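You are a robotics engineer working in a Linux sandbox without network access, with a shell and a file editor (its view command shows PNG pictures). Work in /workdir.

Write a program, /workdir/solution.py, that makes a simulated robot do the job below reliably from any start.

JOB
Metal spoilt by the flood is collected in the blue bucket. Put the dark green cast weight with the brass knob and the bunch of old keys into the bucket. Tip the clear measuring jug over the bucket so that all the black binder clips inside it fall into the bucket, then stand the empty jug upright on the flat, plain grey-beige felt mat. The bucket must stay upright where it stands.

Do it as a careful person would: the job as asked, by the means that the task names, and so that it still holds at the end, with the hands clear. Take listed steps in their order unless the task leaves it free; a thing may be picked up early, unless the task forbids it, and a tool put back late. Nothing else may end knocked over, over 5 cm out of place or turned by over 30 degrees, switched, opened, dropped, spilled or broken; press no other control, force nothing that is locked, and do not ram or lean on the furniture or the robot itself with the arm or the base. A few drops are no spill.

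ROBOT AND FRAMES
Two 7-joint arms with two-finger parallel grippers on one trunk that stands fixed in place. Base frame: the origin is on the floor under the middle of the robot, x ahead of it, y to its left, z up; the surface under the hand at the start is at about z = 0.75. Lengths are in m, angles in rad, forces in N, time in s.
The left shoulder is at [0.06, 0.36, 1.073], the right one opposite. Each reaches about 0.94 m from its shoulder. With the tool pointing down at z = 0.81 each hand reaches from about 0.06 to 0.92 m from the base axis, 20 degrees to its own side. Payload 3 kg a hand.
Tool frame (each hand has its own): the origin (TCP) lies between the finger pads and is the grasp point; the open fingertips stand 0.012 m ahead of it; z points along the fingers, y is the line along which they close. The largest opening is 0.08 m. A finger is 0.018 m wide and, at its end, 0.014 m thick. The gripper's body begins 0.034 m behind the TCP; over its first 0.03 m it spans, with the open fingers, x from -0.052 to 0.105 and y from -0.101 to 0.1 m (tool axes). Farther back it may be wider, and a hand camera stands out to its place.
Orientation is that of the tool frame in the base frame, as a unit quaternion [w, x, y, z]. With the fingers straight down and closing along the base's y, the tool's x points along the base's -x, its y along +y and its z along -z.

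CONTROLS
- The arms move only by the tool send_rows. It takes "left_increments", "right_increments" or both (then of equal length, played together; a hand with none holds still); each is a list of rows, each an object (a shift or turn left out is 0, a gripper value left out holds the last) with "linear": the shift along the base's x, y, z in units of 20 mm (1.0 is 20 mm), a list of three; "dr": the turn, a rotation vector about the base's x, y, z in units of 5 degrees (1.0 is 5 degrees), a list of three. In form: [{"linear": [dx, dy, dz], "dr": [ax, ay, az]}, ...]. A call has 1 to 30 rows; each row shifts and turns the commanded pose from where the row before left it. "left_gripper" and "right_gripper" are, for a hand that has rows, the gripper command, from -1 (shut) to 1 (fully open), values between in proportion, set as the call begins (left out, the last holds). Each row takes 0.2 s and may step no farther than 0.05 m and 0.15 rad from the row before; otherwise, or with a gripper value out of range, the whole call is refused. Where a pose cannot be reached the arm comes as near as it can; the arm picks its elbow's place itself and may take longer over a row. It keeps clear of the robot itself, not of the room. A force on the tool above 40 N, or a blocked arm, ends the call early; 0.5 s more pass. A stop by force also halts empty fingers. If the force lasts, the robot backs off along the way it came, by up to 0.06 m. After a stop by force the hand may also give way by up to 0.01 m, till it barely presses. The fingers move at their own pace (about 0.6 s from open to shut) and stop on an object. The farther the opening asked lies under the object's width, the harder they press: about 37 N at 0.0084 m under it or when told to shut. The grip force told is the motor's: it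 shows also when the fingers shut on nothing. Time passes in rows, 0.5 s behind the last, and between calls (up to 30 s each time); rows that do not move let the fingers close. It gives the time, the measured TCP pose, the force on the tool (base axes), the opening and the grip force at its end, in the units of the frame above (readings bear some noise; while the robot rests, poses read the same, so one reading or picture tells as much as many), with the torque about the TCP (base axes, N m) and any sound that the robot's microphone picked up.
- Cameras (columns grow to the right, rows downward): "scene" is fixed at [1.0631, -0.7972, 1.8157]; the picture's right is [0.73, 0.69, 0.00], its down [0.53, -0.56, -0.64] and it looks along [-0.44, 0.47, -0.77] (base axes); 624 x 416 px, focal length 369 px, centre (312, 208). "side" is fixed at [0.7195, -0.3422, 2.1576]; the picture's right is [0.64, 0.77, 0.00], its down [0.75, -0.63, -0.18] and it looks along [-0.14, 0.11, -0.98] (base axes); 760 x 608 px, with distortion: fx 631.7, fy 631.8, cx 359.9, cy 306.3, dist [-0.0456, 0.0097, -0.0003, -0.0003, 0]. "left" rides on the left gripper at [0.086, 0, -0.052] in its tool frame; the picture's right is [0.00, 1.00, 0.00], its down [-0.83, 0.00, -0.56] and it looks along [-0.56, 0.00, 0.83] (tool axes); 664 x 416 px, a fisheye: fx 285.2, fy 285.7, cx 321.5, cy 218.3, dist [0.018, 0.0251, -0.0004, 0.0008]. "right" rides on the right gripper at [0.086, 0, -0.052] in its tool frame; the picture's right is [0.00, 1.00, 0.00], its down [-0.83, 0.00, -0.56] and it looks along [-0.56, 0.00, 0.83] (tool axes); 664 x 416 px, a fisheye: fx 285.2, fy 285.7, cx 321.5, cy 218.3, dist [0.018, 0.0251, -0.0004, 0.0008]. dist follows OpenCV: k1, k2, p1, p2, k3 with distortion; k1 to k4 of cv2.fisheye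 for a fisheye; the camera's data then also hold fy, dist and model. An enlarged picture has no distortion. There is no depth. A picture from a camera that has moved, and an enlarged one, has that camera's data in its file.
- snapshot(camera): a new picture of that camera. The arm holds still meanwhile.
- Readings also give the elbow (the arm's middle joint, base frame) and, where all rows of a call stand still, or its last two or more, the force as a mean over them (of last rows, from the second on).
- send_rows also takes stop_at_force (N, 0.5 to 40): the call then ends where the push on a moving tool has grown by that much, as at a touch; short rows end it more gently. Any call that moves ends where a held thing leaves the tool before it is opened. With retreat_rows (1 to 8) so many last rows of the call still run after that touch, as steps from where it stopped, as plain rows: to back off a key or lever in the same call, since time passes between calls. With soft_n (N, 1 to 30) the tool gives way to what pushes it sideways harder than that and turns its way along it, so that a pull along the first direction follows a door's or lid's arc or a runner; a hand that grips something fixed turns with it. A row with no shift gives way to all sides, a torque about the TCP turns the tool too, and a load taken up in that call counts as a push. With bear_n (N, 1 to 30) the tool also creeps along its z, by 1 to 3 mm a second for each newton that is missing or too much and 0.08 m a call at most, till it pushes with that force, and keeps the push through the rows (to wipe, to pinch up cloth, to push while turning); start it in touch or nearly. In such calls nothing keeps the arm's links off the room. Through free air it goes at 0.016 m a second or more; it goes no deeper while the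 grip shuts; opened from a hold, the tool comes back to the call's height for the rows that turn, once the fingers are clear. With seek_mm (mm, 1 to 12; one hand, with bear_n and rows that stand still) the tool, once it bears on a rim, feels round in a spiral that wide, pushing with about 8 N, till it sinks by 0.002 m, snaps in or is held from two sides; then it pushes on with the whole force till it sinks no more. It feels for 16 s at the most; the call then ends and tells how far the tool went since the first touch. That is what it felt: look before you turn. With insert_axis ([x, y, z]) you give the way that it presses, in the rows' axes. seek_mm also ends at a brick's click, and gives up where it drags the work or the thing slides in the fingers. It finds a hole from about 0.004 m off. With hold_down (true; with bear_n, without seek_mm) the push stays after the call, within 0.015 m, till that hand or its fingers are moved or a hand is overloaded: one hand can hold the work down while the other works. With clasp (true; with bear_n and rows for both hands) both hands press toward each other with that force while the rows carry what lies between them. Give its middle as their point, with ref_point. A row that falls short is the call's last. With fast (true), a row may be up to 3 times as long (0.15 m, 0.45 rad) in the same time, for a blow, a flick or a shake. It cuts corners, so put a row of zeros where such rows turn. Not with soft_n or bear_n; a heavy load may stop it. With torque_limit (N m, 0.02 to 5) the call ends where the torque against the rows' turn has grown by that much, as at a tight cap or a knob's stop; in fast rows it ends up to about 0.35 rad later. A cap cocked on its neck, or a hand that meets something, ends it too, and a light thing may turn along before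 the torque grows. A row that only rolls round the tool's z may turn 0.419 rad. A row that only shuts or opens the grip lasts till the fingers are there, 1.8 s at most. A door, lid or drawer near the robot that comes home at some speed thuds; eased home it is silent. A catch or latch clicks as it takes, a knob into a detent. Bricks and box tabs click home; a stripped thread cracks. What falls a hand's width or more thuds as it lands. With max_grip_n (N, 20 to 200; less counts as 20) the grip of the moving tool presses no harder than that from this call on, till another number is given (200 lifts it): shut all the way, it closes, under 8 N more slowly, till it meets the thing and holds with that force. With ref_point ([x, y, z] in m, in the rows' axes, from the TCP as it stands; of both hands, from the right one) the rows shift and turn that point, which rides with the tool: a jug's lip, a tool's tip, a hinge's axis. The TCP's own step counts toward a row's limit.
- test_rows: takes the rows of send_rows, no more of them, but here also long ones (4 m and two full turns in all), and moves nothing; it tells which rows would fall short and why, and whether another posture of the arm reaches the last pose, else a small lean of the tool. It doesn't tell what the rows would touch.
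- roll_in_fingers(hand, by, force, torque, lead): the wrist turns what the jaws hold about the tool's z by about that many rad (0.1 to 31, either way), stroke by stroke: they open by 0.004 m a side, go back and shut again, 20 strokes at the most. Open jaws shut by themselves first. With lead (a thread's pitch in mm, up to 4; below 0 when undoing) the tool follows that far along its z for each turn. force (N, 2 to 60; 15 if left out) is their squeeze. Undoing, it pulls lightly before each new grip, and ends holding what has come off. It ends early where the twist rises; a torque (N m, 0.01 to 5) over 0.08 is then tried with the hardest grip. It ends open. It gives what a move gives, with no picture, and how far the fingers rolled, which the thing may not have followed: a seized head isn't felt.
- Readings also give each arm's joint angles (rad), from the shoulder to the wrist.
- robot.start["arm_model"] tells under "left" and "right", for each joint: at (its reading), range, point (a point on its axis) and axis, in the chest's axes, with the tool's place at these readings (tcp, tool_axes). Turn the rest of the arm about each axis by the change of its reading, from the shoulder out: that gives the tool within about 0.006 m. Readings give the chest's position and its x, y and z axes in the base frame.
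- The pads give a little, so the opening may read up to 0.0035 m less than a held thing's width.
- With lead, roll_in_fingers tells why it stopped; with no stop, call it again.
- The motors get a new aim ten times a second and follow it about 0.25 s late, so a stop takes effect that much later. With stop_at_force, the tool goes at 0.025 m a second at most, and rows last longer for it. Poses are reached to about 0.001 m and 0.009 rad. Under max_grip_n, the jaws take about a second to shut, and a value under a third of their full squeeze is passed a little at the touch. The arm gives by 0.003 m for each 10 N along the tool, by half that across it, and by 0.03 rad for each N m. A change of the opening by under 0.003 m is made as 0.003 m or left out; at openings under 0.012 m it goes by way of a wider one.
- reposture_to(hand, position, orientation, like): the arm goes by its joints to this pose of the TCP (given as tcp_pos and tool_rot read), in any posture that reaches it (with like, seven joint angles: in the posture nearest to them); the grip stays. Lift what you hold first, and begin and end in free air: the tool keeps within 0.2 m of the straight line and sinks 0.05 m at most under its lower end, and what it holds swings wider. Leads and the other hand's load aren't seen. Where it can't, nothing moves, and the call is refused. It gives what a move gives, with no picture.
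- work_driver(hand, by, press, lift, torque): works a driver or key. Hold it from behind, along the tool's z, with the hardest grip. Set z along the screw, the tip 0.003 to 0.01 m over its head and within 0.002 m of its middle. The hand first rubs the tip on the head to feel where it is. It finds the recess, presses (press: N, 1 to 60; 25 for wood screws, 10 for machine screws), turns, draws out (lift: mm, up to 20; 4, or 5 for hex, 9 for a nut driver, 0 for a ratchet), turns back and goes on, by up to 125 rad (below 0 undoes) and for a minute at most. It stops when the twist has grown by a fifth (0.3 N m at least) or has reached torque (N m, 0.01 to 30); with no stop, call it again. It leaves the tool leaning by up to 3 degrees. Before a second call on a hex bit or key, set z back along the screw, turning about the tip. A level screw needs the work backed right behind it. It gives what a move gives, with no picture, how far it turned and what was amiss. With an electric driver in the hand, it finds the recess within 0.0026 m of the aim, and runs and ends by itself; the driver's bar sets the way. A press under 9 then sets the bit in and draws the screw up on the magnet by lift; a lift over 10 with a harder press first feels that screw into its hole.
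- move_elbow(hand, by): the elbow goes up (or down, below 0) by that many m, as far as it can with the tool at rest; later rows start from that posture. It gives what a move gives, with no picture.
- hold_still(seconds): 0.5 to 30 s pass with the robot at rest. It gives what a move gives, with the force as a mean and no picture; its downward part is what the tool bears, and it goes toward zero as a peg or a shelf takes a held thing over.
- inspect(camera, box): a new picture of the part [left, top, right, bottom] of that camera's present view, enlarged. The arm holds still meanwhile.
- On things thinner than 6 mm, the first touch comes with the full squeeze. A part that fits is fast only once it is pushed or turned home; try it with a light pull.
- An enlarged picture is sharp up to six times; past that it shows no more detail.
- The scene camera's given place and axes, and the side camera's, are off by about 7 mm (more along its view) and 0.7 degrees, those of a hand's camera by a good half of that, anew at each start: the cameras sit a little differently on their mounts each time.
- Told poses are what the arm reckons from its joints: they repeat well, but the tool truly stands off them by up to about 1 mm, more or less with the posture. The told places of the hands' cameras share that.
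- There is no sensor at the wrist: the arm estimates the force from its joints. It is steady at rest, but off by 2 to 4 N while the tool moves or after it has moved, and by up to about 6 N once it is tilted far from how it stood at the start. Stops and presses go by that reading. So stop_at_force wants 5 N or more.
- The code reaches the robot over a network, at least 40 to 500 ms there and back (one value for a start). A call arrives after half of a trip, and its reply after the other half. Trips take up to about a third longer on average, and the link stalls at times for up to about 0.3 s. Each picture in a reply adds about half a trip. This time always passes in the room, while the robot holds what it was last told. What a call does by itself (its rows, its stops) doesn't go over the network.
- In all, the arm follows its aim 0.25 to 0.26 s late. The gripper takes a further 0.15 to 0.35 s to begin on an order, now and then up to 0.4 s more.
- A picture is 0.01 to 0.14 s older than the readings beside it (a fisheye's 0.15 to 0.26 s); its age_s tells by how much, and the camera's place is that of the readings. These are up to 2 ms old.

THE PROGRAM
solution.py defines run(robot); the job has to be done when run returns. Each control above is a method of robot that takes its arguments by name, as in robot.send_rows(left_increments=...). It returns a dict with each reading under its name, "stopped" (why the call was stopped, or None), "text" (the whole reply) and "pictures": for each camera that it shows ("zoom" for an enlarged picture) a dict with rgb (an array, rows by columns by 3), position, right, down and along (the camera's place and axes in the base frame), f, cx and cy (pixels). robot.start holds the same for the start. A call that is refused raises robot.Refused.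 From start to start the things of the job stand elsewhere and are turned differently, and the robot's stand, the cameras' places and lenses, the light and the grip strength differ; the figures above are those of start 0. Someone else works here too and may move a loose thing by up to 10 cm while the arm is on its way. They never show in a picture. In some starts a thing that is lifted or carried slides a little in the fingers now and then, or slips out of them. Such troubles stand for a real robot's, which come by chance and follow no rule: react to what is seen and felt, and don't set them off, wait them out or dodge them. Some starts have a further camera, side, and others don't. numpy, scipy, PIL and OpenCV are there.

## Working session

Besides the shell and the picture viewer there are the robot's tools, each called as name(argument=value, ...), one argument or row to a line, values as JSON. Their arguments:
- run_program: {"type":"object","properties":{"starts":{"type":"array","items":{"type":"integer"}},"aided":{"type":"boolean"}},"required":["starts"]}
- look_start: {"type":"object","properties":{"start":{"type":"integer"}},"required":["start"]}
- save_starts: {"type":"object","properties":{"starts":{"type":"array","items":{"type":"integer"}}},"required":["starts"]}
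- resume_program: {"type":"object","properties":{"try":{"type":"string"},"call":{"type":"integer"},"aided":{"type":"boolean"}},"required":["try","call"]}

Start 0 reads:
time_s: 0.0
left_tcp_pos: [0.5612, 0.1717, 1.3136]
left_tool_rot: [0.0, 0.0, 1.0, 0.0]
left_force: [0.0, 0.0, 0.0]
left_moment: [0.0, 0.0, 0.0]
left_gripper_width: 0.0799
left_finger_force: 0.0
left_joint angles: [0.278, -0.019, 0.08, 1.463, 0.002, 1.696, 0.358]
left_elbow: [0.1322, 0.3332, 1.3901]
right_tcp_pos: [0.5356, -0.3207, 1.3323]
right_tool_rot: [0.0, 0.0, 1.0, 0.0]
right_force: [0.0, 0.0, 0.0]
right_moment: [0.0, 0.0, 0.0]
right_gripper_width: 0.0799
right_finger_force: 0.0
right_joint angles: [0.028, -0.187, 0.047, 1.602, 0.009, 1.724, 0.075]
right_elbow: [0.0821, -0.3561, 1.3991]
chest position: [-0.0, 0.0002, 1.073]
chest axes: [[1.0, -0.0002, 0.0], [0.0002, 1.0, 0.0], [0.0, 0.0, 1.0]]
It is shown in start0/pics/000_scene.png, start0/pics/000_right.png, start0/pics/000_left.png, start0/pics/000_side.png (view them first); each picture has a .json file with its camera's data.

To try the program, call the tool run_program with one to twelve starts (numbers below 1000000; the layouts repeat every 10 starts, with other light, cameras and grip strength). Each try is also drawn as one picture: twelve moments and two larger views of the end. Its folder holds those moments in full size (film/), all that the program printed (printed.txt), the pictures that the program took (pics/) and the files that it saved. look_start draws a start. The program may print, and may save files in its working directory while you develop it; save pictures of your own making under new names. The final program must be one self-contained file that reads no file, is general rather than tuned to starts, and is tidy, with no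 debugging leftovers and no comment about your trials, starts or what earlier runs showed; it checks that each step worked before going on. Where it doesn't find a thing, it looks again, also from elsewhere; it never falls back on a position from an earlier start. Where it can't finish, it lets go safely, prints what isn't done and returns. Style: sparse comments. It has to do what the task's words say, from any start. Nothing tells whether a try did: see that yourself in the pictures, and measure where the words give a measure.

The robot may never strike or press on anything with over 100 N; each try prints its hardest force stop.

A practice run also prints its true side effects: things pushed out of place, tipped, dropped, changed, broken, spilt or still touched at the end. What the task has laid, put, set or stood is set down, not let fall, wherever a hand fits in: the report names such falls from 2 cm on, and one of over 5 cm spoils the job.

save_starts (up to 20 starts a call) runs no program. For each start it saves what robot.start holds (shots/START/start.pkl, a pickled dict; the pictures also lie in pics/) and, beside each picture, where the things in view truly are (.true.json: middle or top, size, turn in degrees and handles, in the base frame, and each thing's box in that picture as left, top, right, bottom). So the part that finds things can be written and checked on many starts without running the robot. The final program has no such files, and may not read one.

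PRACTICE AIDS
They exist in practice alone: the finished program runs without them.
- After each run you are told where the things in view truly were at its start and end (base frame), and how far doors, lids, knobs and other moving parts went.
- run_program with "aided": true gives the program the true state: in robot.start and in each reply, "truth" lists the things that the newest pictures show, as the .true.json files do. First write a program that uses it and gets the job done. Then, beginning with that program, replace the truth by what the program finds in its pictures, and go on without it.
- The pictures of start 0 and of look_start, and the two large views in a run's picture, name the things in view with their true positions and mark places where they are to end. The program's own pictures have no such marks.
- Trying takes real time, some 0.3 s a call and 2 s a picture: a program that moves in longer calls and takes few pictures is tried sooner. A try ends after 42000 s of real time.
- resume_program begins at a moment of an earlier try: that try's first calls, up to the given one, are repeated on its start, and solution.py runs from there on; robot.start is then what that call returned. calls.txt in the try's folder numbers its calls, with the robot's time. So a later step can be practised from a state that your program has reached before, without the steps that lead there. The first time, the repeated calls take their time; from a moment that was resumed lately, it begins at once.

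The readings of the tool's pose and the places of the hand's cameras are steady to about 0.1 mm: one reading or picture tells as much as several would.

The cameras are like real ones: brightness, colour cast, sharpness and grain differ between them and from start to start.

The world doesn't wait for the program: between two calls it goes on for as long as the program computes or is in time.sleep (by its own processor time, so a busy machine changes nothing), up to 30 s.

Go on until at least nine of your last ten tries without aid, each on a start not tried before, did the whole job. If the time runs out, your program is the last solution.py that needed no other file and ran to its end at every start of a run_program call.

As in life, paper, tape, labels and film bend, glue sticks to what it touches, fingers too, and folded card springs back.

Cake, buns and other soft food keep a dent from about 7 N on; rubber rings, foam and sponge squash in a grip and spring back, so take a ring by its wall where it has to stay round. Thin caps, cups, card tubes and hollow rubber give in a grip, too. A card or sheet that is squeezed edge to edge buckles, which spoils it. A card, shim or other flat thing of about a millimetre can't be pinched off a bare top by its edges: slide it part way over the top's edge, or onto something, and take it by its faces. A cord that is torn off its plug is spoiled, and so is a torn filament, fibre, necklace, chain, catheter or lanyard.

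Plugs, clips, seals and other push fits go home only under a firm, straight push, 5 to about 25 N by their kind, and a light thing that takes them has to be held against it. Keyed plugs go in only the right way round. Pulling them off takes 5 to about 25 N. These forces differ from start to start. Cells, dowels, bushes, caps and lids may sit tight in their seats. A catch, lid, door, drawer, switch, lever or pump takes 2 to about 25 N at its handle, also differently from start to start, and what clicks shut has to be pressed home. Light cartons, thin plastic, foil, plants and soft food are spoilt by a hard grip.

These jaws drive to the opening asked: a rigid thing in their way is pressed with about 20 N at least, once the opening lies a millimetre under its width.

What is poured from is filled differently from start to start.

```bash
cd /workdir; ls -laR . | head -50; cat start0/pics/*.json; nproc; free -g; python3 -c "import numpy, scipy, cv2, PIL, sys; print(sys.version, numpy.__version__, scipy.__version__, cv2.__version__)"
```

```text
.:
total 16
drwxr-xr-x  4 agent agent 4096 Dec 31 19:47 .
drwxr-xr-x 22 root  root  4096 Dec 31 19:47 ..
drwxr-xr-x  2 agent agent 4096 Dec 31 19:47 pics
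drwxr-xr-x  3 agent agent 4096 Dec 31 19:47 start0

./pics:
total 8
drwxr-xr-x 2 agent agent 4096 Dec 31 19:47 .
drwxr-xr-x 4 agent agent 4096 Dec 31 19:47 ..

./start0:
total 12
drwxr-xr-x 3 agent agent 4096 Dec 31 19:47 .
drwxr-xr-x 4 agent agent 4096 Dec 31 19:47 ..
drwxr-xr-x 2 agent agent 4096 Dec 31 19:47 pics

./start0/pics:
total 2108
drwxr-xr-x 2 agent agent   4096 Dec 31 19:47 .
drwxr-xr-x 3 agent agent   4096 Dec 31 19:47 ..
-rw-r--r-- 1 agent agent    269 Jan  1  1970 000_left.json
-rw-r--r-- 1 agent agent 461608 Jan  1  1970 000_left.png
-rw-r--r-- 1 agent agent    273 Jan  1  1970 000_right.json
-rw-r--r-- 1 agent agent 455496 Jan  1  1970 000_right.png
-rw-r--r-- 1 agent agent    198 Jan  1  1970 000_scene.json
-rw-r--r-- 1 agent agent 477460 Jan  1  1970 000_scene.png
-rw-r--r-- 1 agent agent    277 Jan  1  1970 000_side.json
-rw-r--r-- 1 agent agent 731851 Jan  1  1970 000_side.png
{"position": [0.4755, 0.1718, 1.3657], "right": [0.001, 1.0, -0.0012], "down": [0.827, -0.0002, 0.5622], "along": [0.5622, -0.0015, -0.827], "f": 285.2, "cx": 321.5, "cy": 218.3, "fy": 285.7, "dist": [0.018, 0.0251, -0.0004, 0.0008], "model": "fisheye", "age_s": 0.186}{"position": [0.4497, -0.3207, 1.3836], "right": [0.0006, 1.0, -0.0002], "down": [0.8269, -0.0003, 0.5624], "along": [0.5624, -0.0005, -0.8269], "f": 285.2, "cx": 321.5, "cy": 218.3, "fy": 285.7, "dist": [0.018, 0.0251, -0.0004, 0.0008], "model": "fisheye", "age_s": 0.183}{"position": [1.0631, -0.7972, 1.8157], "right": [0.7256, 0.6881, 0.0], "down": [0.5272, -0.5559, -0.6427], "along": [-0.4422, 0.4663, -0.7661], "f": 368.8, "cx": 312.0, "cy": 208.0, "age_s": 0.067}{"position": [0.7195, -0.3422, 2.1576], "right": [0.6428, 0.7661, 0.0], "down": [0.7539, -0.6326, -0.1774], "along": [-0.1359, 0.114, -0.9841], "f":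 631.7, "cx": 359.9, "cy": 306.3, "fy": 631.8, "dist": [-0.0456, 0.0097, -0.0003, -0.0003, 0], "model": "radial", "age_s": 0.057}2
               total        used        free      shared  buff/cache   available
Mem:               3           0           3           0           0           3
Swap:              0           0           0
3.13.15 (main, Aug  5 2026, 12:25:43) [GCC 15.3.0] 2.3.5 1.16.1 4.12.0
```

View /workdir/start0/pics/000_scene.png

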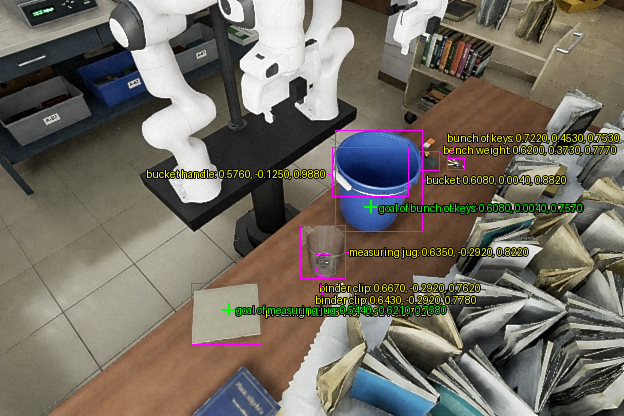

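View /workdir/start0/pics/000_side.png

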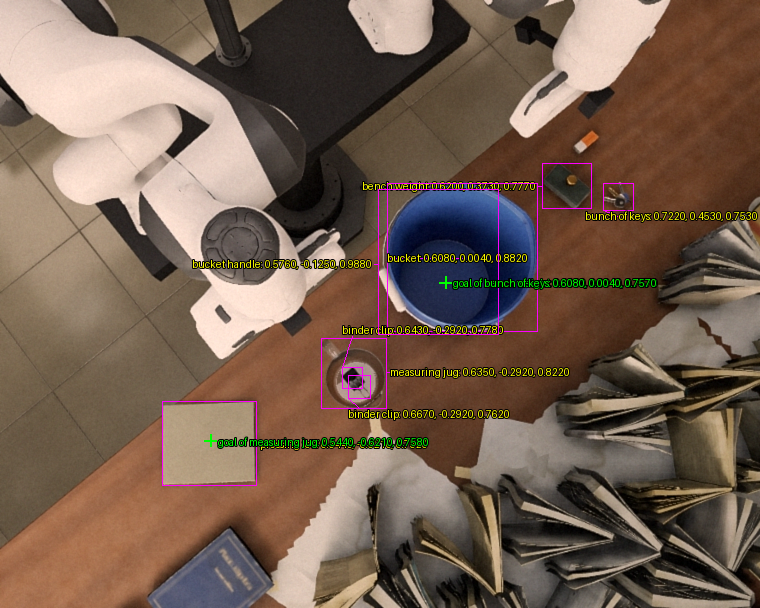

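View /workdir/start0/pics/000_left.png

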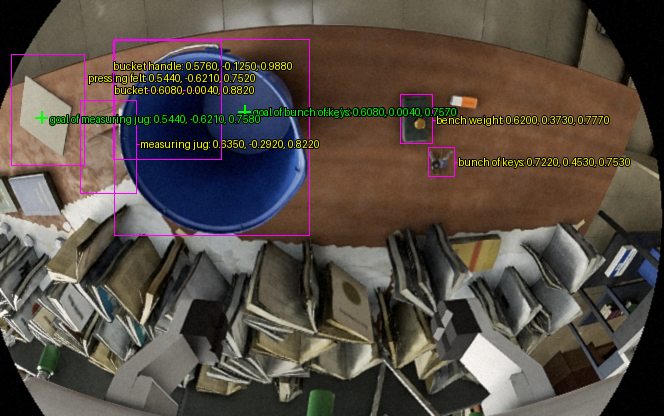

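View /workdir/start0/pics/000_right.png

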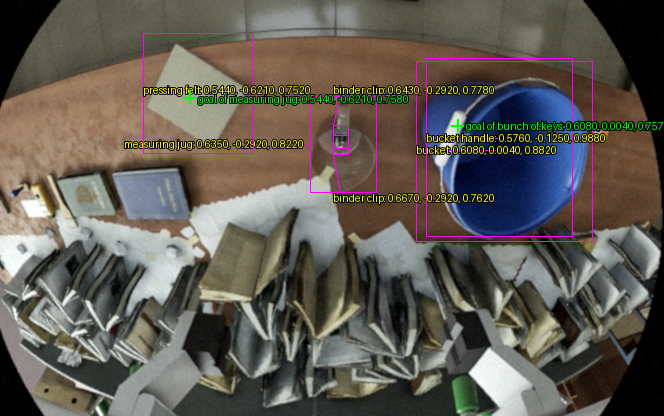

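save_starts(
  starts=[0,1,2,3,4,5,6,7,8,9,10,11,12,13,14,15,16,17,18,19],
)

```text
shots/0: start.pkl, pics/000_scene.true.json, pics/000_right.true.json, pics/000_left.true.json, pics/000_side.true.json
shots/1: start.pkl, pics/000_scene.true.json, pics/000_right.true.json, pics/000_left.true.json, pics/000_side.true.json
shots/2: start.pkl, pics/000_scene.true.json, pics/000_right.true.json, pics/000_left.true.json, pics/000_side.true.json
shots/3: start.pkl, pics/000_scene.true.json, pics/000_right.true.json, pics/000_left.true.json, pics/000_side.true.json
shots/4: start.pkl, pics/000_scene.true.json, pics/000_right.true.json, pics/000_left.true.json, pics/000_side.true.json
shots/5: start.pkl, pics/000_scene.true.json, pics/000_right.true.json, pics/000_left.true.json, pics/000_side.true.json
shots/6: start.pkl, pics/000_scene.true.json, pics/000_right.true.json, pics/000_left.true.json, pics/000_side.true.json
shots/7: start.pkl, pics/000_scene.true.json, pics/000_right.true.json, pics/000_left.true.json, pics/000_side.true.json
shots/8: start.pkl, pics/000_scene.true.json, pics/000_right.true.json, pics/000_left.true.json, pics/000_side.true.json
shots/9: start.pkl, pics/000_scene.true.json, pics/000_right.true.json, pics/000_left.true.json, pics/000_side.true.json
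shots/10: start.pkl, pics/000_scene.true.json, pics/000_right.true.json, pics/000_left.true.json, pics/000_side.true.json
shots/11: start.pkl, pics/000_scene.true.json, pics/000_right.true.json, pics/000_left.true.json, pics/000_side.true.json
shots/12: start.pkl, pics/000_scene.true.json, pics/000_right.true.json, pics/000_left.true.json, pics/000_side.true.json
shots/13: start.pkl, pics/000_scene.true.json, pics/000_right.true.json, pics/000_left.true.json, pics/000_side.true.json
shots/14: start.pkl, pics/000_scene.true.json, pics/000_right.true.json, pics/000_left.true.json, pics/000_side.true.json
shots/15: start.pkl, pics/000_scene.true.json, pics/000_right.true.json, pics/000_left.true.json, pics/000_side.true.json
shots/16: start.pkl, pics/000_scene.true.json, pics/000_right.true.json, pics/000_left.true.json, pics/000_side.true.json
shots/17: start.pkl, pics/000_scene.true.json, pics/000_right.true.json, pics/000_left.true.json, pics/000_side.true.json
shots/18: start.pkl, pics/000_scene.true.json, pics/000_right.true.json, pics/000_left.true.json, pics/000_side.true.json
shots/19: start.pkl, pics/000_scene.true.json, pics/000_right.true.json, pics/000_left.true.json, pics/000_side.true.json
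```

```bash
cd /workdir; ls -R shots/0; cat shots/0/pics/000_scene.true.json; echo; python3 -c "
import pickle
s=pickle.load(open('shots/0/start.pkl','rb'))
for k,v in s.items():
    if k=='pictures':
        for c,p in v.items(): print(c,{a:(b.shape if hasattr(b,'shape') else b) for a,b in p.items()})
    else: print(k,repr(v))
"
```

```text
shots/0:
pics
start.pkl

shots/0/pics:
000_left.json
000_left.png
000_left.true.json
000_right.json
000_right.png
000_right.true.json
000_scene.json
000_scene.png
000_scene.true.json
000_side.json
000_side.png
000_side.true.json
{"time_s": 0.0, "things": [{"name": "bench weight", "centre": [0.62, 0.373, 0.777], "size": [0.1, 0.055, 0.054], "yaw": 7.0, "tilt": 0, "foot_top_z": [0.75, 0.804], "handles": [[0.62, 0.373, 0.799]], "box": [419, 151, 439, 170]}, {"name": "bucket", "centre": [0.608, 0.004, 0.882], "size": [0.28, 0.276, 0.265], "yaw": -14.0, "tilt": 0, "foot_top_z": [0.75, 1.015], "box": [335, 130, 422, 231]}, {"name": "bunch of keys", "centre": [0.722, 0.453, 0.753], "size": [0.07, 0.064, 0.007], "yaw": -178.0, "tilt": 0, "foot_top_z": [0.75, 0.757], "box": [447, 158, 464, 169]}, {"name": "measuring jug", "centre": [0.635, -0.292, 0.822], "size": [0.173, 0.12, 0.145], "yaw": 180.0, "tilt": 0, "foot_top_z": [0.75, 0.895], "handles": [[0.555, -0.292, 0.83]], "box": [300, 225, 345, 278]}, {"name": "binder clip", "centre": [0.667, -0.292, 0.762], "size": [0.032, 0.053, 0.017], "yaw": -90.0, "tilt": 0, "foot_top_z": [0.754, 0.771], "box": [319, 259, 335, 273]}, {"name": "binder clip", "centre": [0.643, -0.292, 0.778], "size": [0.032, 0.053, 0.017], "yaw": -90.0, "tilt": 41, "foot_top_z": [0.754, 0.801], "box": [315, 254, 329, 265]}, {"name": "pressing felt", "centre": [0.544, -0.621, 0.752], "size": [0.2, 0.17, 0.005], "yaw": 52.0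, "tilt": 0, "foot_top_z": [0.75, 0.755], "box": [191, 283, 261, 344]}, {"name": "bucket handle", "centre": [0.576, -0.125, 0.988], "handles": [[0.573, -0.138, 0.987]], "moves": "turns", "axis": [0.97, -0.24, 0.0], "pivot": [0.608, 0.004, 0.995], "now": 93.0, "shut_open": [93.0, -93.0], "box": [332, 147, 408, 196]}]}
stopped None
text 'time_s: 0.0\nleft_tcp_pos: [0.5612, 0.1717, 1.3136]\nleft_tool_rot: [0.0, 0.0, 1.0, 0.0]\nleft_force: [0.0, 0.0, 0.0]\nleft_moment: [0.0, 0.0, 0.0]\nleft_gripper_width: 0.0799\nleft_finger_force: 0.0\nleft_joint angles: [0.278, -0.019, 0.08, 1.463, 0.002, 1.696, 0.358]\nleft_elbow: [0.1322, 0.3332, 1.3901]\nright_tcp_pos: [0.5356, -0.3207, 1.3323]\nright_tool_rot: [0.0, 0.0, 1.0, 0.0]\nright_force: [0.0, 0.0, 0.0]\nright_moment: [0.0, 0.0, 0.0]\nright_gripper_width: 0.0799\nright_finger_force: 0.0\nright_joint angles: [0.028, -0.187, 0.047, 1.602, 0.009, 1.724, 0.075]\nright_elbow: [0.0821, -0.3561, 1.3991]\nchest position: [-0.0, 0.0002, 1.073]\nchest axes: [[1.0, -0.0002, 0.0], [0.0002, 1.0, 0.0], [0.0, 0.0, 1.0]]'
time_s 0.0
left_tcp_pos [0.5612, 0.1717, 1.3136]
left_tool_rot [0.0, 0.0, 1.0, 0.0]
left_force [0.0, 0.0, 0.0]
left_moment [0.0, 0.0, 0.0]
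left_gripper_width 0.0799
left_finger_force 0.0
left_joint angles [0.278, -0.019, 0.08, 1.463, 0.002, 1.696, 0.358]
left_elbow [0.1322, 0.3332, 1.3901]
right_tcp_pos [0.5356, -0.3207, 1.3323]
right_tool_rot [0.0, 0.0, 1.0, 0.0]
right_force [0.0, 0.0, 0.0]
right_moment [0.0, 0.0, 0.0]
right_gripper_width 0.0799
right_finger_force 0.0
right_joint angles [0.028, -0.187, 0.047, 1.602, 0.009, 1.724, 0.075]
right_elbow [0.0821, -0.3561, 1.3991]
chest position [-0.0, 0.0002, 1.073]
chest axes [[1.0, -0.0002, 0.0], [0.0002, 1.0, 0.0], [0.0, 0.0, 1.0]]
scene {'position': (3,), 'right': (3,), 'down': (3,), 'along': (3,), 'f': 368.8, 'cx': 312.0, 'cy': 208.0, 'age_s': 0.067, 'rgb': (416, 624, 3)}
right {'position': (3,), 'right': (3,), 'down': (3,), 'along': (3,), 'f': 285.2, 'cx': 321.5, 'cy': 218.3, 'fy': 285.7, 'dist': (4,), 'model': 'fisheye', 'age_s': 0.183, 'rgb': (416, 664, 3)}
left {'position': (3,), 'right': (3,), 'down': (3,), 'along': (3,), 'f': 285.2, 'cx': 321.5, 'cy': 218.3, 'fy': 285.7, 'dist': (4,), 'model': 'fisheye', 'age_s': 0.186, 'rgb': (416, 664, 3)}
side {'position': (3,), 'right': (3,), 'down': (3,), 'along': (3,), 'f': 631.7, 'cx': 359.9, 'cy': 306.3, 'fy': 631.8, 'dist': (5,), 'model': 'radial', 'age_s': 0.057, 'rgb': (608, 760, 3)}
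arm_model {'left': {'at': [0.27733, -0.01833, 0.08011, 1.46276, 0.00227, 1.69698, 0.35744], 'range': [[-2.86234, 2.86234], [-1.72788, 1.72788], [-2.86234, 2.86234], [0.10472, 3.03687], [-2.86234, 2.86234], [-0.57596, 3.12414], [-3.64774, 2.07694]], 'point': [[0.06, 0.36, 0.0], [0.06, 0.36, 0.0], [0.0544, 0.3616, 0.3159], [0.1317, 0.3327, 0.3175], [0.4788, 0.2029, 0.4477], [0.4788, 0.2029, 0.4477], [0.5612, 0.172, 0.3407]], 'axis': [[0.0, 0.0, -1.0], [0.2738, 0.9618, 0.0], [0.0176, -0.005, -0.9998], [0.3498, 0.9368, 0.0015], [-0.9293, 0.3472, -0.1261], [0.3501, 0.9367, -0.0008], [0.0001, 0.0008, 1.0]], 'slides': [False, False, False, False, False, False, False], 'tcp': [0.5612, 0.172, 0.2407], 'tool_axes': [[-1.0, 0.0003, 0.0001], [0.0003, 1.0, -0.0008], [-0.0001, -0.0008, -1.0]]}, 'right': {'at': [0.02827, -0.18692, 0.04643, 1.60308, 0.0089, 1.72473, 0.07522], 'range': [[-2.86234, 2.86234], [-1.72788, 1.72788], [-2.86234, 2.86234], [0.10472, 3.03687], [-2.86234, 2.86234], [-0.57596, 3.12414], [-3.64774, 2.07694]], 'point': [[0.06, -0.36, 0.0], [0.06, -0.36, 0.0], [0.0013, -0.3617, 0.3105], [0.0821, -0.3556, 0.3258], [0.4478, -0.3273, 0.4664], [0.4478, -0.3273, 0.4664], [0.5356, -0.3207, 0.3594]], 'axis': [[0.0, 0.0, 1.0], [-0.0282, 0.9996, 0.0], [-0.1857, -0.0052, 0.9826], [-0.0737, 0.9972, -0.0086], [0.9853, 0.0741, 0.1538], [-0.075, 0.9972, 0.0001], [0.0004, 0.0002, -1.0]], 'slides': [False, False, False, False, False, False, False], 'tcp': [0.5356, -0.3207, 0.2594], 'tool_axes': [[-1.0, 0.0001, -0.0004], [0.0001, 1.0, 0.0002], [0.0004, 0.0002, -1.0]]}}
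```

```bash
cd /workdir; cat > tr.py <<'E'
import json,glob,sys,pickle
def truth(s):
    th={}
    for f in sorted(glob.glob(f'shots/{s}/pics/*.true.json')):
        for t in json.load(open(f))['things']:
            th[(t['name'],tuple(t['centre']))]=t
    return th
if __name__=='__main__':
  for s in sys.argv[1:]:
    st=pickle.load(open(f'shots/{s}/start.pkl','rb'))
    print('==',s,list(st['pictures']),st['left_tcp_pos'],st['right_tcp_pos'],st['chest position'], st['pictures']['scene']['position'],st['pictures']['scene']['rgb'].shape,st['pictures']['left']['rgb'].shape,st['pictures']['left'].get('model'))
    for k,t in sorted(truth(s).items()):
        print('  ',t['name'],t['centre'],t.get('size'),t.get('yaw'),t.get('tilt'),t.get('foot_top_z'),t.get('handles'),t.get('now',''))
E
python3 tr.py $(seq 0 19)
```

```text
== 0 ['scene', 'right', 'left', 'side'] [0.5612, 0.1717, 1.3136] [0.5356, -0.3207, 1.3323] [-0.0, 0.0002, 1.073] [ 1.0631 -0.7972  1.8157] (416, 624, 3) (416, 664, 3) fisheye
   bench weight [0.62, 0.373, 0.777] [0.1, 0.055, 0.054] 7.0 0 [0.75, 0.804] [[0.62, 0.373, 0.799]] 
   binder clip [0.643, -0.292, 0.778] [0.032, 0.053, 0.017] -90.0 41 [0.754, 0.801] None 
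   binder clip [0.667, -0.292, 0.762] [0.032, 0.053, 0.017] -90.0 0 [0.754, 0.771] None 
   bucket [0.608, 0.004, 0.882] [0.28, 0.276, 0.265] -14.0 0 [0.75, 1.015] None 
   bucket handle [0.576, -0.125, 0.988] None None None None [[0.573, -0.138, 0.987]] 93.0
   bunch of keys [0.722, 0.453, 0.753] [0.07, 0.064, 0.007] -178.0 0 [0.75, 0.757] None 
   measuring jug [0.635, -0.292, 0.822] [0.173, 0.12, 0.145] 180.0 0 [0.75, 0.895] [[0.555, -0.292, 0.83]] 
   pressing felt [0.544, -0.621, 0.752] [0.2, 0.17, 0.005] 52.0 0 [0.75, 0.755] None 
== 1 ['scene', 'right', 'left', 'side'] [0.4285, 0.2269, 1.3786] [0.561, -0.2151, 1.321] [-0.0001, 0.0001, 1.0729] [ 1.4427 -0.3193  2.236 ] (416, 624, 3) (416, 664, 3) fisheye
   bench weight [0.569, 0.41, 0.777] [0.1, 0.055, 0.054] -114.0 0 [0.75, 0.804] [[0.569, 0.41, 0.799]] 
   binder clip [0.694, -0.168, 0.778] [0.032, 0.053, 0.017] -90.0 41 [0.754, 0.801] None 
   binder clip [0.717, -0.168, 0.762] [0.032, 0.053, 0.017] -90.0 0 [0.754, 0.771] None 
   bucket [0.694, 0.121, 0.882] [0.28, 0.276, 0.265] 52.0 0 [0.75, 1.015] None 
   bunch of keys [0.787, 0.582, 0.753] [0.07, 0.064, 0.007] -97.0 0 [0.75, 0.757] None 
   measuring jug [0.685, -0.168, 0.822] [0.173, 0.12, 0.145] 180.0 0 [0.75, 0.895] [[0.605, -0.168, 0.83]] 
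   pressing felt [0.685, -0.462, 0.752] [0.2, 0.17, 0.005] 92.0 0 [0.75, 0.755] None 
== 2 ['scene', 'right', 'left', 'side'] [0.6146, 0.2811, 1.3059] [0.4513, -0.1774, 1.3775] [-0.0001, 0.0001, 1.073] [ 1.4005 -0.3106  1.7716] (416, 624, 3) (416, 664, 3) fisheye
   bench weight [0.399, 0.395, 0.777] [0.1, 0.055, 0.054] -66.0 0 [0.75, 0.804] [[0.399, 0.395, 0.799]] 
   binder clip [0.544, -0.192, 0.778] [0.032, 0.053, 0.017] -90.0 41 [0.754, 0.801] None 
   binder clip [0.567, -0.192, 0.762] [0.032, 0.053, 0.017] -90.0 0 [0.754, 0.771] None 
   bucket [0.537, 0.092, 0.882] [0.28, 0.276, 0.265] -69.0 0 [0.75, 1.015] None 
   bucket handle [0.413, 0.045, 0.988] None None None None [[0.401, 0.04, 0.987]] 93.0
   bunch of keys [0.732, 0.559, 0.753] [0.07, 0.064, 0.007] 32.0 0 [0.75, 0.757] None 
   measuring jug [0.535, -0.192, 0.822] [0.173, 0.12, 0.145] -180.0 0 [0.75, 0.895] [[0.455, -0.192, 0.83]] 
   pressing felt [0.494, -0.581, 0.752] [0.2, 0.17, 0.005] -139.0 0 [0.75, 0.755] None 
== 3 ['scene', 'right', 'left', 'side'] [0.4846, 0.2966, 1.3727] [0.4627, -0.1466, 1.3352] [-0.0, 0.0001, 1.0729] [ 1.4452 -0.2678  1.8158] (416, 624, 3) (416, 664, 3) fisheye
   bench weight [0.616, 0.447, 0.777] [0.1, 0.055, 0.054] 99.0 0 [0.75, 0.804] [[0.616, 0.447, 0.799]] 
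   binder clip [0.694, -0.116, 0.778] [0.032, 0.053, 0.017] -90.0 41 [0.754, 0.801] None 
   binder clip [0.717, -0.116, 0.762] [0.032, 0.053, 0.017] -90.0 0 [0.754, 0.771] None 
   bucket [0.714, 0.178, 0.882] [0.28, 0.276, 0.265] 141.0 0 [0.75, 1.015] None 
   bunch of keys [0.792, 0.622, 0.753] [0.07, 0.064, 0.007] 34.0 0 [0.75, 0.757] None 
   measuring jug [0.685, -0.116, 0.822] [0.173, 0.12, 0.145] 180.0 0 [0.75, 0.895] [[0.605, -0.116, 0.83]] 
   pressing felt [0.706, -0.422, 0.752] [0.2, 0.17, 0.005] -120.0 0 [0.75, 0.755] None 
== 4 ['scene', 'right', 'left', 'side'] [0.5283, 0.303, 1.3632] [0.541, -0.2634, 1.3424] [-0.0002, 0.0001, 1.073] [ 0.8178 -0.7937  1.8266] (416, 624, 3) (416, 664, 3) fisheye
   bench weight [0.436, 0.235, 0.777] [0.1, 0.055, 0.054] -42.0 0 [0.75, 0.804] [[0.436, 0.235, 0.799]] 
   binder clip [0.631, -0.18, 0.778] [0.032, 0.053, 0.017] -90.0 41 [0.754, 0.801] None 
   binder clip [0.654, -0.18, 0.762] [0.032, 0.053, 0.017] -90.0 0 [0.754, 0.771] None 
   bucket [0.657, 0.15, 0.882] [0.28, 0.276, 0.265] 90.0 0 [0.75, 1.015] None 
   bunch of keys [0.767, 0.505, 0.753] [0.07, 0.064, 0.007] -140.0 0 [0.75, 0.757] None 
   measuring jug [0.622, -0.18, 0.822] [0.173, 0.12, 0.145] -180.0 0 [0.75, 0.895] [[0.542, -0.18, 0.83]] 
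   pressing felt [0.547, -0.482, 0.752] [0.2, 0.17, 0.005] 67.0 0 [0.75, 0.755] None 
== 5 ['scene', 'right', 'left', 'side'] [0.471, 0.1156, 1.3713] [0.5388, -0.4118, 1.3643] [0.0, 0.0, 1.0728] [ 1.2683 -0.6477  1.7475] (416, 624, 3) (416, 664, 3) fisheye
   bench weight [0.722, 0.198, 0.777] [0.1, 0.055, 0.054] -89.0 0 [0.75, 0.804] [[0.722, 0.198, 0.799]] 
   binder clip [0.694, -0.348, 0.778] [0.032, 0.053, 0.017] -90.0 41 [0.754, 0.801] None 
   binder clip [0.717, -0.348, 0.762] [0.032, 0.053, 0.017] -90.0 0 [0.754, 0.771] None 
   bucket [0.668, -0.078, 0.882] [0.28, 0.276, 0.265] -32.0 0 [0.75, 1.015] None 
   bucket handle [0.598, -0.191, 0.988] None None None None [[0.591, -0.202, 0.987]] 93.0
   bunch of keys [0.829, 0.281, 0.753] [0.07, 0.064, 0.007] 160.0 0 [0.75, 0.757] None 
   measuring jug [0.685, -0.348, 0.822] [0.173, 0.12, 0.145] -180.0 0 [0.75, 0.895] [[0.605, -0.348, 0.83]] 
   pressing felt [0.72, -0.541, 0.752] [0.2, 0.17, 0.005] 12.0 0 [0.75, 0.755] None 
== 6 ['scene', 'right', 'left', 'side'] [0.5154, 0.1187, 1.3194] [0.4875, -0.315, 1.3622] [0.0001, -0.0001, 1.0731] [ 1.4768 -0.7511  1.933 ] (416, 624, 3) (416, 664, 3) fisheye
   bench weight [0.536, 0.248, 0.777] [0.1, 0.055, 0.054] -132.0 0 [0.75, 0.804] [[0.536, 0.248, 0.799]] 
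   binder clip [0.644, -0.417, 0.778] [0.032, 0.053, 0.017] -90.0 41 [0.754, 0.801] None 
   binder clip [0.667, -0.417, 0.762] [0.032, 0.053, 0.017] -90.0 0 [0.754, 0.771] None 
   bucket [0.599, -0.026, 0.882] [0.28, 0.276, 0.265] 98.0 0 [0.75, 1.015] None 
   bucket handle [0.73, -0.007, 0.988] None None None None [[0.743, -0.005, 0.987]] 93.0
   bunch of keys [0.695, 0.24, 0.753] [0.07, 0.064, 0.007] -175.0 0 [0.75, 0.757] None 
   measuring jug [0.635, -0.417, 0.822] [0.173, 0.12, 0.145] -180.0 0 [0.75, 0.895] [[0.555, -0.417, 0.83]] 
   pressing felt [0.498, -0.641, 0.752] [0.2, 0.17, 0.005] -83.0 0 [0.75, 0.755] None 
== 7 ['scene', 'right', 'left', 'side'] [0.55, 0.2593, 1.3129] [0.5876, -0.3639, 1.3284] [-0.0002, 0.0001, 1.073] [ 1.5875 -0.5209  2.1098] (416, 624, 3) (416, 664, 3) fisheye
   bench weight [0.582, 0.324, 0.777] [0.1, 0.055, 0.054] 74.0 0 [0.75, 0.804] [[0.582, 0.324, 0.799]] 
   binder clip [0.654, -0.23, 0.778] [0.032, 0.053, 0.017] -90.0 41 [0.754, 0.801] None 
   binder clip [0.677, -0.23, 0.762] [0.032, 0.053, 0.017] -90.0 0 [0.754, 0.771] None 
   bucket [0.632, 0.029, 0.882] [0.28, 0.276, 0.265] 1.0 0 [0.75, 1.015] None 
   bucket handle [0.635, -0.104, 0.988] None None None None [[0.635, -0.117, 0.987]] 93.0
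   bunch of keys [0.822, 0.45, 0.753] [0.07, 0.064, 0.007] -137.0 0 [0.75, 0.757] None 
   measuring jug [0.645, -0.23, 0.822] [0.173, 0.12, 0.145] -180.0 0 [0.75, 0.895] [[0.565, -0.23, 0.83]] 
   pressing felt [0.595, -0.629, 0.752] [0.2, 0.17, 0.005] 106.0 0 [0.75, 0.755] None 
== 8 ['scene', 'right', 'left', 'side'] [0.4614, 0.281, 1.2967] [0.4039, -0.0746, 1.4001] [0.0001, 0.0002, 1.073] [ 1.3756 -0.1051  1.9255] (416, 624, 3) (416, 664, 3) fisheye
   bench weight [0.648, 0.522, 0.777] [0.1, 0.055, 0.054] -33.0 0 [0.75, 0.804] [[0.648, 0.522, 0.799]] 
   binder clip [0.694, -0.112, 0.778] [0.032, 0.053, 0.017] -90.0 41 [0.754, 0.801] None 
   binder clip [0.717, -0.112, 0.762] [0.032, 0.053, 0.017] -90.0 0 [0.754, 0.771] None 
   bucket [0.711, 0.157, 0.882] [0.28, 0.276, 0.265] 159.0 0 [0.75, 1.015] None 
   bucket handle [0.759, 0.281, 0.988] None None None None [[0.764, 0.293, 0.987]] 93.0
   bunch of keys [0.789, 0.537, 0.753] [0.07, 0.064, 0.007] 85.0 0 [0.75, 0.757] None 
   measuring jug [0.685, -0.112, 0.822] [0.173, 0.12, 0.145] 180.0 0 [0.75, 0.895] [[0.605, -0.112, 0.83]] 
   pressing felt [0.654, -0.498, 0.752] [0.2, 0.17, 0.005] 82.0 0 [0.75, 0.755] None 
== 9 ['scene', 'right', 'left', 'side'] [0.4654, 0.308, 1.4038] [0.5599, -0.1989, 1.3032] [0.0001, -0.0002, 1.073] [ 1.2336 -0.2723  1.8706] (416, 624, 3) (416, 664, 3) fisheye
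   bench weight [0.421, 0.438, 0.777] [0.1, 0.055, 0.054] -10.0 0 [0.75, 0.804] [[0.421, 0.438, 0.799]] 
   binder clip [0.594, -0.144, 0.778] [0.032, 0.053, 0.017] -90.0 41 [0.754, 0.801] None 
   binder clip [0.617, -0.144, 0.762] [0.032, 0.053, 0.017] -90.0 0 [0.754, 0.771] None 
   bucket [0.606, 0.137, 0.882] [0.28, 0.276, 0.265] -171.0 0 [0.75, 1.015] None 
   bucket handle [0.586, 0.268, 0.988] None None None None [[0.584, 0.281, 0.987]] 93.0
   bunch of keys [0.698, 0.493, 0.753] [0.07, 0.064, 0.007] 155.0 0 [0.75, 0.757] None 
   measuring jug [0.585, -0.144, 0.822] [0.173, 0.12, 0.145] 180.0 0 [0.75, 0.895] [[0.505, -0.144, 0.83]] 
   pressing felt [0.503, -0.503, 0.752] [0.2, 0.17, 0.005] 162.0 0 [0.75, 0.755] None 
== 10 ['scene', 'right', 'left', 'side'] [0.4679, 0.1256, 1.3493] [0.4788, -0.2547, 1.4001] [0.0001, 0.0001, 1.0729] [ 1.5463 -0.5214  2.1216] (416, 624, 3) (416, 664, 3) fisheye
   bench weight [0.62, 0.373, 0.777] [0.1, 0.055, 0.054] 7.0 0 [0.75, 0.804] [[0.62, 0.373, 0.799]] 
   binder clip [0.643, -0.292, 0.778] [0.032, 0.053, 0.017] -90.0 41 [0.754, 0.801] None 
   binder clip [0.667, -0.292, 0.762] [0.032, 0.053, 0.017] -90.0 0 [0.754, 0.771] None 
   bucket [0.608, 0.004, 0.882] [0.28, 0.276, 0.265] -14.0 0 [0.75, 1.015] None 
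   bucket handle [0.576, -0.125, 0.988] None None None None [[0.573, -0.138, 0.987]] 93.0
   bunch of keys [0.722, 0.453, 0.753] [0.07, 0.064, 0.007] -178.0 0 [0.75, 0.757] None 
   measuring jug [0.635, -0.292, 0.822] [0.173, 0.12, 0.145] 180.0 0 [0.75, 0.895] [[0.555, -0.292, 0.83]] 
   pressing felt [0.544, -0.621, 0.752] [0.2, 0.17, 0.005] 52.0 0 [0.75, 0.755] None 
== 11 ['scene', 'right', 'left', 'side'] [0.5198, 0.2981, 1.3271] [0.4544, -0.1686, 1.3378] [0.0, -0.0001, 1.0728] [ 1.4815 -0.1248  1.7358] (416, 624, 3) (416, 664, 3) fisheye
   bench weight [0.569, 0.41, 0.777] [0.1, 0.055, 0.054] -114.0 0 [0.75, 0.804] [[0.569, 0.41, 0.799]] 
   binder clip [0.694, -0.168, 0.778] [0.032, 0.053, 0.017] -90.0 41 [0.754, 0.801] None 
   binder clip [0.717, -0.168, 0.762] [0.032, 0.053, 0.017] -90.0 0 [0.754, 0.771] None 
   bucket [0.694, 0.121, 0.882] [0.28, 0.276, 0.265] 52.0 0 [0.75, 1.015] None 
   bunch of keys [0.787, 0.582, 0.753] [0.07, 0.064, 0.007] -97.0 0 [0.75, 0.757] None 
   measuring jug [0.685, -0.168, 0.822] [0.173, 0.12, 0.145] 180.0 0 [0.75, 0.895] [[0.605, -0.168, 0.83]] 
   pressing felt [0.685, -0.462, 0.752] [0.2, 0.17, 0.005] 92.0 0 [0.75, 0.755] None 
== 12 ['scene', 'right', 'left', 'side'] [0.4344, 0.216, 1.4007] [0.4546, -0.1692, 1.4003] [-0.0, 0.0, 1.0729] [ 1.2218 -0.3714  1.9587] (416, 624, 3) (416, 664, 3) fisheye
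   bench weight [0.399, 0.395, 0.777] [0.1, 0.055, 0.054] -66.0 0 [0.75, 0.804] [[0.399, 0.395, 0.799]] 
   binder clip [0.544, -0.192, 0.778] [0.032, 0.053, 0.017] -90.0 41 [0.754, 0.801] None 
   binder clip [0.567, -0.192, 0.762] [0.032, 0.053, 0.017] -90.0 0 [0.754, 0.771] None 
   bucket [0.537, 0.092, 0.882] [0.28, 0.276, 0.265] -69.0 0 [0.75, 1.015] None 
   bucket handle [0.413, 0.045, 0.988] None None None None [[0.401, 0.04, 0.987]] 93.0
   bunch of keys [0.732, 0.559, 0.753] [0.07, 0.064, 0.007] 32.0 0 [0.75, 0.757] None 
   measuring jug [0.535, -0.192, 0.822] [0.173, 0.12, 0.145] -180.0 0 [0.75, 0.895] [[0.455, -0.192, 0.83]] 
   pressing felt [0.494, -0.581, 0.752] [0.2, 0.17, 0.005] -139.0 0 [0.75, 0.755] None 
== 13 ['scene', 'right', 'left', 'side'] [0.5022, 0.3773, 1.403] [0.4759, -0.0938, 1.3537] [-0.0001, 0.0002, 1.0729] [1.4416 0.1119 1.9094] (416, 624, 3) (416, 664, 3) fisheye
   bench weight [0.616, 0.447, 0.777] [0.1, 0.055, 0.054] 99.0 0 [0.75, 0.804] [[0.616, 0.447, 0.799]] 
   binder clip [0.694, -0.116, 0.778] [0.032, 0.053, 0.017] -90.0 41 [0.754, 0.801] None 
   binder clip [0.717, -0.116, 0.762] [0.032, 0.053, 0.017] -90.0 0 [0.754, 0.771] None 
   bucket [0.714, 0.178, 0.882] [0.28, 0.276, 0.265] 141.0 0 [0.75, 1.015] None 
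   bunch of keys [0.792, 0.622, 0.753] [0.07, 0.064, 0.007] 34.0 0 [0.75, 0.757] None 
   measuring jug [0.685, -0.116, 0.822] [0.173, 0.12, 0.145] 180.0 0 [0.75, 0.895] [[0.605, -0.116, 0.83]] 
   pressing felt [0.706, -0.422, 0.752] [0.2, 0.17, 0.005] -120.0 0 [0.75, 0.755] None 
== 14 ['scene', 'right', 'left', 'side'] [0.4855, 0.2154, 1.371] [0.444, -0.1961, 1.3218] [0.0002, 0.0, 1.073] [ 1.013  -0.9856  2.0706] (416, 624, 3) (416, 664, 3) fisheye
   bench weight [0.436, 0.235, 0.777] [0.1, 0.055, 0.054] -42.0 0 [0.75, 0.804] [[0.436, 0.235, 0.799]] 
   binder clip [0.631, -0.18, 0.778] [0.032, 0.053, 0.017] -90.0 41 [0.754, 0.801] None 
   binder clip [0.654, -0.18, 0.762] [0.032, 0.053, 0.017] -90.0 0 [0.754, 0.771] None 
   bucket [0.657, 0.15, 0.882] [0.28, 0.276, 0.265] 90.0 0 [0.75, 1.015] None 
   bunch of keys [0.767, 0.505, 0.753] [0.07, 0.064, 0.007] -140.0 0 [0.75, 0.757] None 
   measuring jug [0.622, -0.18, 0.822] [0.173, 0.12, 0.145] -180.0 0 [0.75, 0.895] [[0.542, -0.18, 0.83]] 
   pressing felt [0.547, -0.482, 0.752] [0.2, 0.17, 0.005] 67.0 0 [0.75, 0.755] None 
== 15 ['scene', 'right', 'left', 'side'] [0.3952, 0.1123, 1.3969] [0.537, -0.3918, 1.3657] [0.0002, -0.0001, 1.0728] [ 1.7137 -0.5233  1.8991] (416, 624, 3) (416, 664, 3) fisheye
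   bench weight [0.722, 0.198, 0.777] [0.1, 0.055, 0.054] -89.0 0 [0.75, 0.804] [[0.722, 0.198, 0.799]] 
   binder clip [0.694, -0.348, 0.778] [0.032, 0.053, 0.017] -90.0 41 [0.754, 0.801] None 
   binder clip [0.717, -0.348, 0.762] [0.032, 0.053, 0.017] -90.0 0 [0.754, 0.771] None 
   bucket [0.668, -0.078, 0.882] [0.28, 0.276, 0.265] -32.0 0 [0.75, 1.015] None 
   bucket handle [0.598, -0.191, 0.988] None None None None [[0.591, -0.202, 0.987]] 93.0
   bunch of keys [0.829, 0.281, 0.753] [0.07, 0.064, 0.007] 160.0 0 [0.75, 0.757] None 
   measuring jug [0.685, -0.348, 0.822] [0.173, 0.12, 0.145] -180.0 0 [0.75, 0.895] [[0.605, -0.348, 0.83]] 
   pressing felt [0.72, -0.541, 0.752] [0.2, 0.17, 0.005] 12.0 0 [0.75, 0.755] None 
== 16 ['scene', 'right', 'left', 'side'] [0.4019, 0.0825, 1.3709] [0.5147, -0.3798, 1.3071] [-0.0003, 0.0001, 1.073] [ 1.282 -0.579  1.694] (416, 624, 3) (416, 664, 3) fisheye
   bench weight [0.536, 0.248, 0.777] [0.1, 0.055, 0.054] -132.0 0 [0.75, 0.804] [[0.536, 0.248, 0.799]] 
   binder clip [0.643, -0.417, 0.778] [0.032, 0.053, 0.017] -90.0 41 [0.754, 0.801] None 
   binder clip [0.667, -0.417, 0.762] [0.032, 0.053, 0.017] -90.0 0 [0.754, 0.771] None 
   bucket [0.599, -0.026, 0.882] [0.28, 0.276, 0.265] 98.0 0 [0.75, 1.015] None 
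   bunch of keys [0.695, 0.24, 0.753] [0.07, 0.064, 0.007] -175.0 0 [0.75, 0.757] None 
   measuring jug [0.635, -0.417, 0.822] [0.173, 0.12, 0.145] 180.0 0 [0.75, 0.895] [[0.555, -0.417, 0.83]] 
   pressing felt [0.498, -0.641, 0.752] [0.2, 0.17, 0.005] -83.0 0 [0.75, 0.755] None 
== 17 ['scene', 'right', 'left', 'side'] [0.4502, 0.1811, 1.3613] [0.4705, -0.2472, 1.3707] [-0.0, -0.0, 1.0729] [ 1.6528 -0.5986  2.0312] (416, 624, 3) (416, 664, 3) fisheye
   bench weight [0.582, 0.324, 0.777] [0.1, 0.055, 0.054] 74.0 0 [0.75, 0.804] [[0.582, 0.324, 0.799]] 
   binder clip [0.654, -0.23, 0.778] [0.032, 0.053, 0.017] -90.0 41 [0.754, 0.801] None 
   binder clip [0.677, -0.23, 0.762] [0.032, 0.053, 0.017] -90.0 0 [0.754, 0.771] None 
   bucket [0.632, 0.029, 0.882] [0.28, 0.276, 0.265] 1.0 0 [0.75, 1.015] None 
   bucket handle [0.635, -0.104, 0.988] None None None None [[0.635, -0.117, 0.987]] 93.0
   bunch of keys [0.822, 0.45, 0.753] [0.07, 0.064, 0.007] -137.0 0 [0.75, 0.757] None 
   measuring jug [0.645, -0.23, 0.822] [0.173, 0.12, 0.145] -180.0 0 [0.75, 0.895] [[0.565, -0.23, 0.83]] 
   pressing felt [0.595, -0.629, 0.752] [0.2, 0.17, 0.005] 106.0 0 [0.75, 0.755] None 
== 18 ['scene', 'right', 'left', 'side'] [0.532, 0.3859, 1.3333] [0.4659, -0.1358, 1.3782] [0.0, 0.0001, 1.0731] [ 1.4145 -0.1657  1.8633] (416, 624, 3) (416, 664, 3) fisheye
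   bench weight [0.648, 0.522, 0.777] [0.1, 0.055, 0.054] -33.0 0 [0.75, 0.804] [[0.648, 0.522, 0.799]] 
   binder clip [0.694, -0.112, 0.778] [0.032, 0.053, 0.017] -90.0 41 [0.754, 0.801] None 
   binder clip [0.717, -0.112, 0.762] [0.032, 0.053, 0.017] -90.0 0 [0.754, 0.771] None 
   bucket [0.711, 0.157, 0.882] [0.28, 0.276, 0.265] 159.0 0 [0.75, 1.015] None 
   bucket handle [0.759, 0.281, 0.988] None None None None [[0.764, 0.293, 0.987]] 93.0
   bunch of keys [0.789, 0.537, 0.753] [0.07, 0.064, 0.007] 85.0 0 [0.75, 0.757] None 
   measuring jug [0.685, -0.112, 0.822] [0.173, 0.12, 0.145] 180.0 0 [0.75, 0.895] [[0.605, -0.112, 0.83]] 
   pressing felt [0.654, -0.498, 0.752] [0.2, 0.17, 0.005] 82.0 0 [0.75, 0.755] None 
== 19 ['scene', 'right', 'left', 'side'] [0.4145, 0.2521, 1.3945] [0.4728, -0.109, 1.3704] [-0.0001, -0.0002, 1.073] [ 1.351  -0.1376  1.7622] (416, 624, 3) (416, 664, 3) fisheye
   bench weight [0.421, 0.438, 0.777] [0.1, 0.055, 0.054] -10.0 0 [0.75, 0.804] [[0.421, 0.438, 0.799]] 
   binder clip [0.594, -0.144, 0.778] [0.032, 0.053, 0.017] -90.0 41 [0.754, 0.801] None 
   binder clip [0.617, -0.144, 0.762] [0.032, 0.053, 0.017] -90.0 0 [0.754, 0.771] None 
   bucket [0.606, 0.137, 0.882] [0.28, 0.276, 0.265] -171.0 0 [0.75, 1.015] None 
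   bucket handle [0.586, 0.268, 0.988] None None None None [[0.584, 0.281, 0.987]] 93.0
   bunch of keys [0.698, 0.493, 0.753] [0.07, 0.064, 0.007] 155.0 0 [0.75, 0.757] None 
   measuring jug [0.585, -0.144, 0.822] [0.173, 0.12, 0.145] -180.0 0 [0.75, 0.895] [[0.505, -0.144, 0.83]] 
   pressing felt [0.503, -0.503, 0.752] [0.2, 0.17, 0.005] 162.0 0 [0.75, 0.755] None 
```

```bash
cd /workdir; mkdir -p v; cat > mont.py <<'E'
import sys,cv2,numpy as np
def mont(files,out,cols,scale=1.0,labels=None):
    ims=[cv2.imread(f) if isinstance(f,str) else f for f in files]
    ims=[cv2.resize(i,None,fx=scale,fy=scale,interpolation=cv2.INTER_AREA if scale<1 else cv2.INTER_CUBIC) for i in ims]
    H=max(i.shape[0] for i in ims);W=max(i.shape[1] for i in ims)
    rows=(len(ims)+cols-1)//cols
    M=np.zeros((H*rows,W*cols,3),np.uint8)
    for k,i in enumerate(ims):
        r,c=divmod(k,cols);M[r*H:r*H+i.shape[0],c*W:c*W+i.shape[1]]=i
        l=labels[k] if labels else (files[k][-28:] if isinstance(files[k],str) else str(k))
        cv2.putText(M,l,(c*W+4,r*H+14),cv2.FONT_HERSHEY_SIMPLEX,0.45,(0,255,255),1)
    cv2.imwrite(out,M)
if __name__=='__main__':
    mont(sys.argv[4:],sys.argv[1],int(sys.argv[2]),float(sys.argv[3]))
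E
python3 mont.py v/a.png 3 1 shots/{1,2,3,4,5,6,7,8,9}/pics/000_scene.png
python3 mont.py v/b.png 3 1 shots/{1,2,3,4,5,6,7,8,9}/pics/000_left.png
python3 mont.py v/c.png 3 1 shots/{1,2,3,4,5,6,7,8,9}/pics/000_right.png
```

```text
(no output)
```

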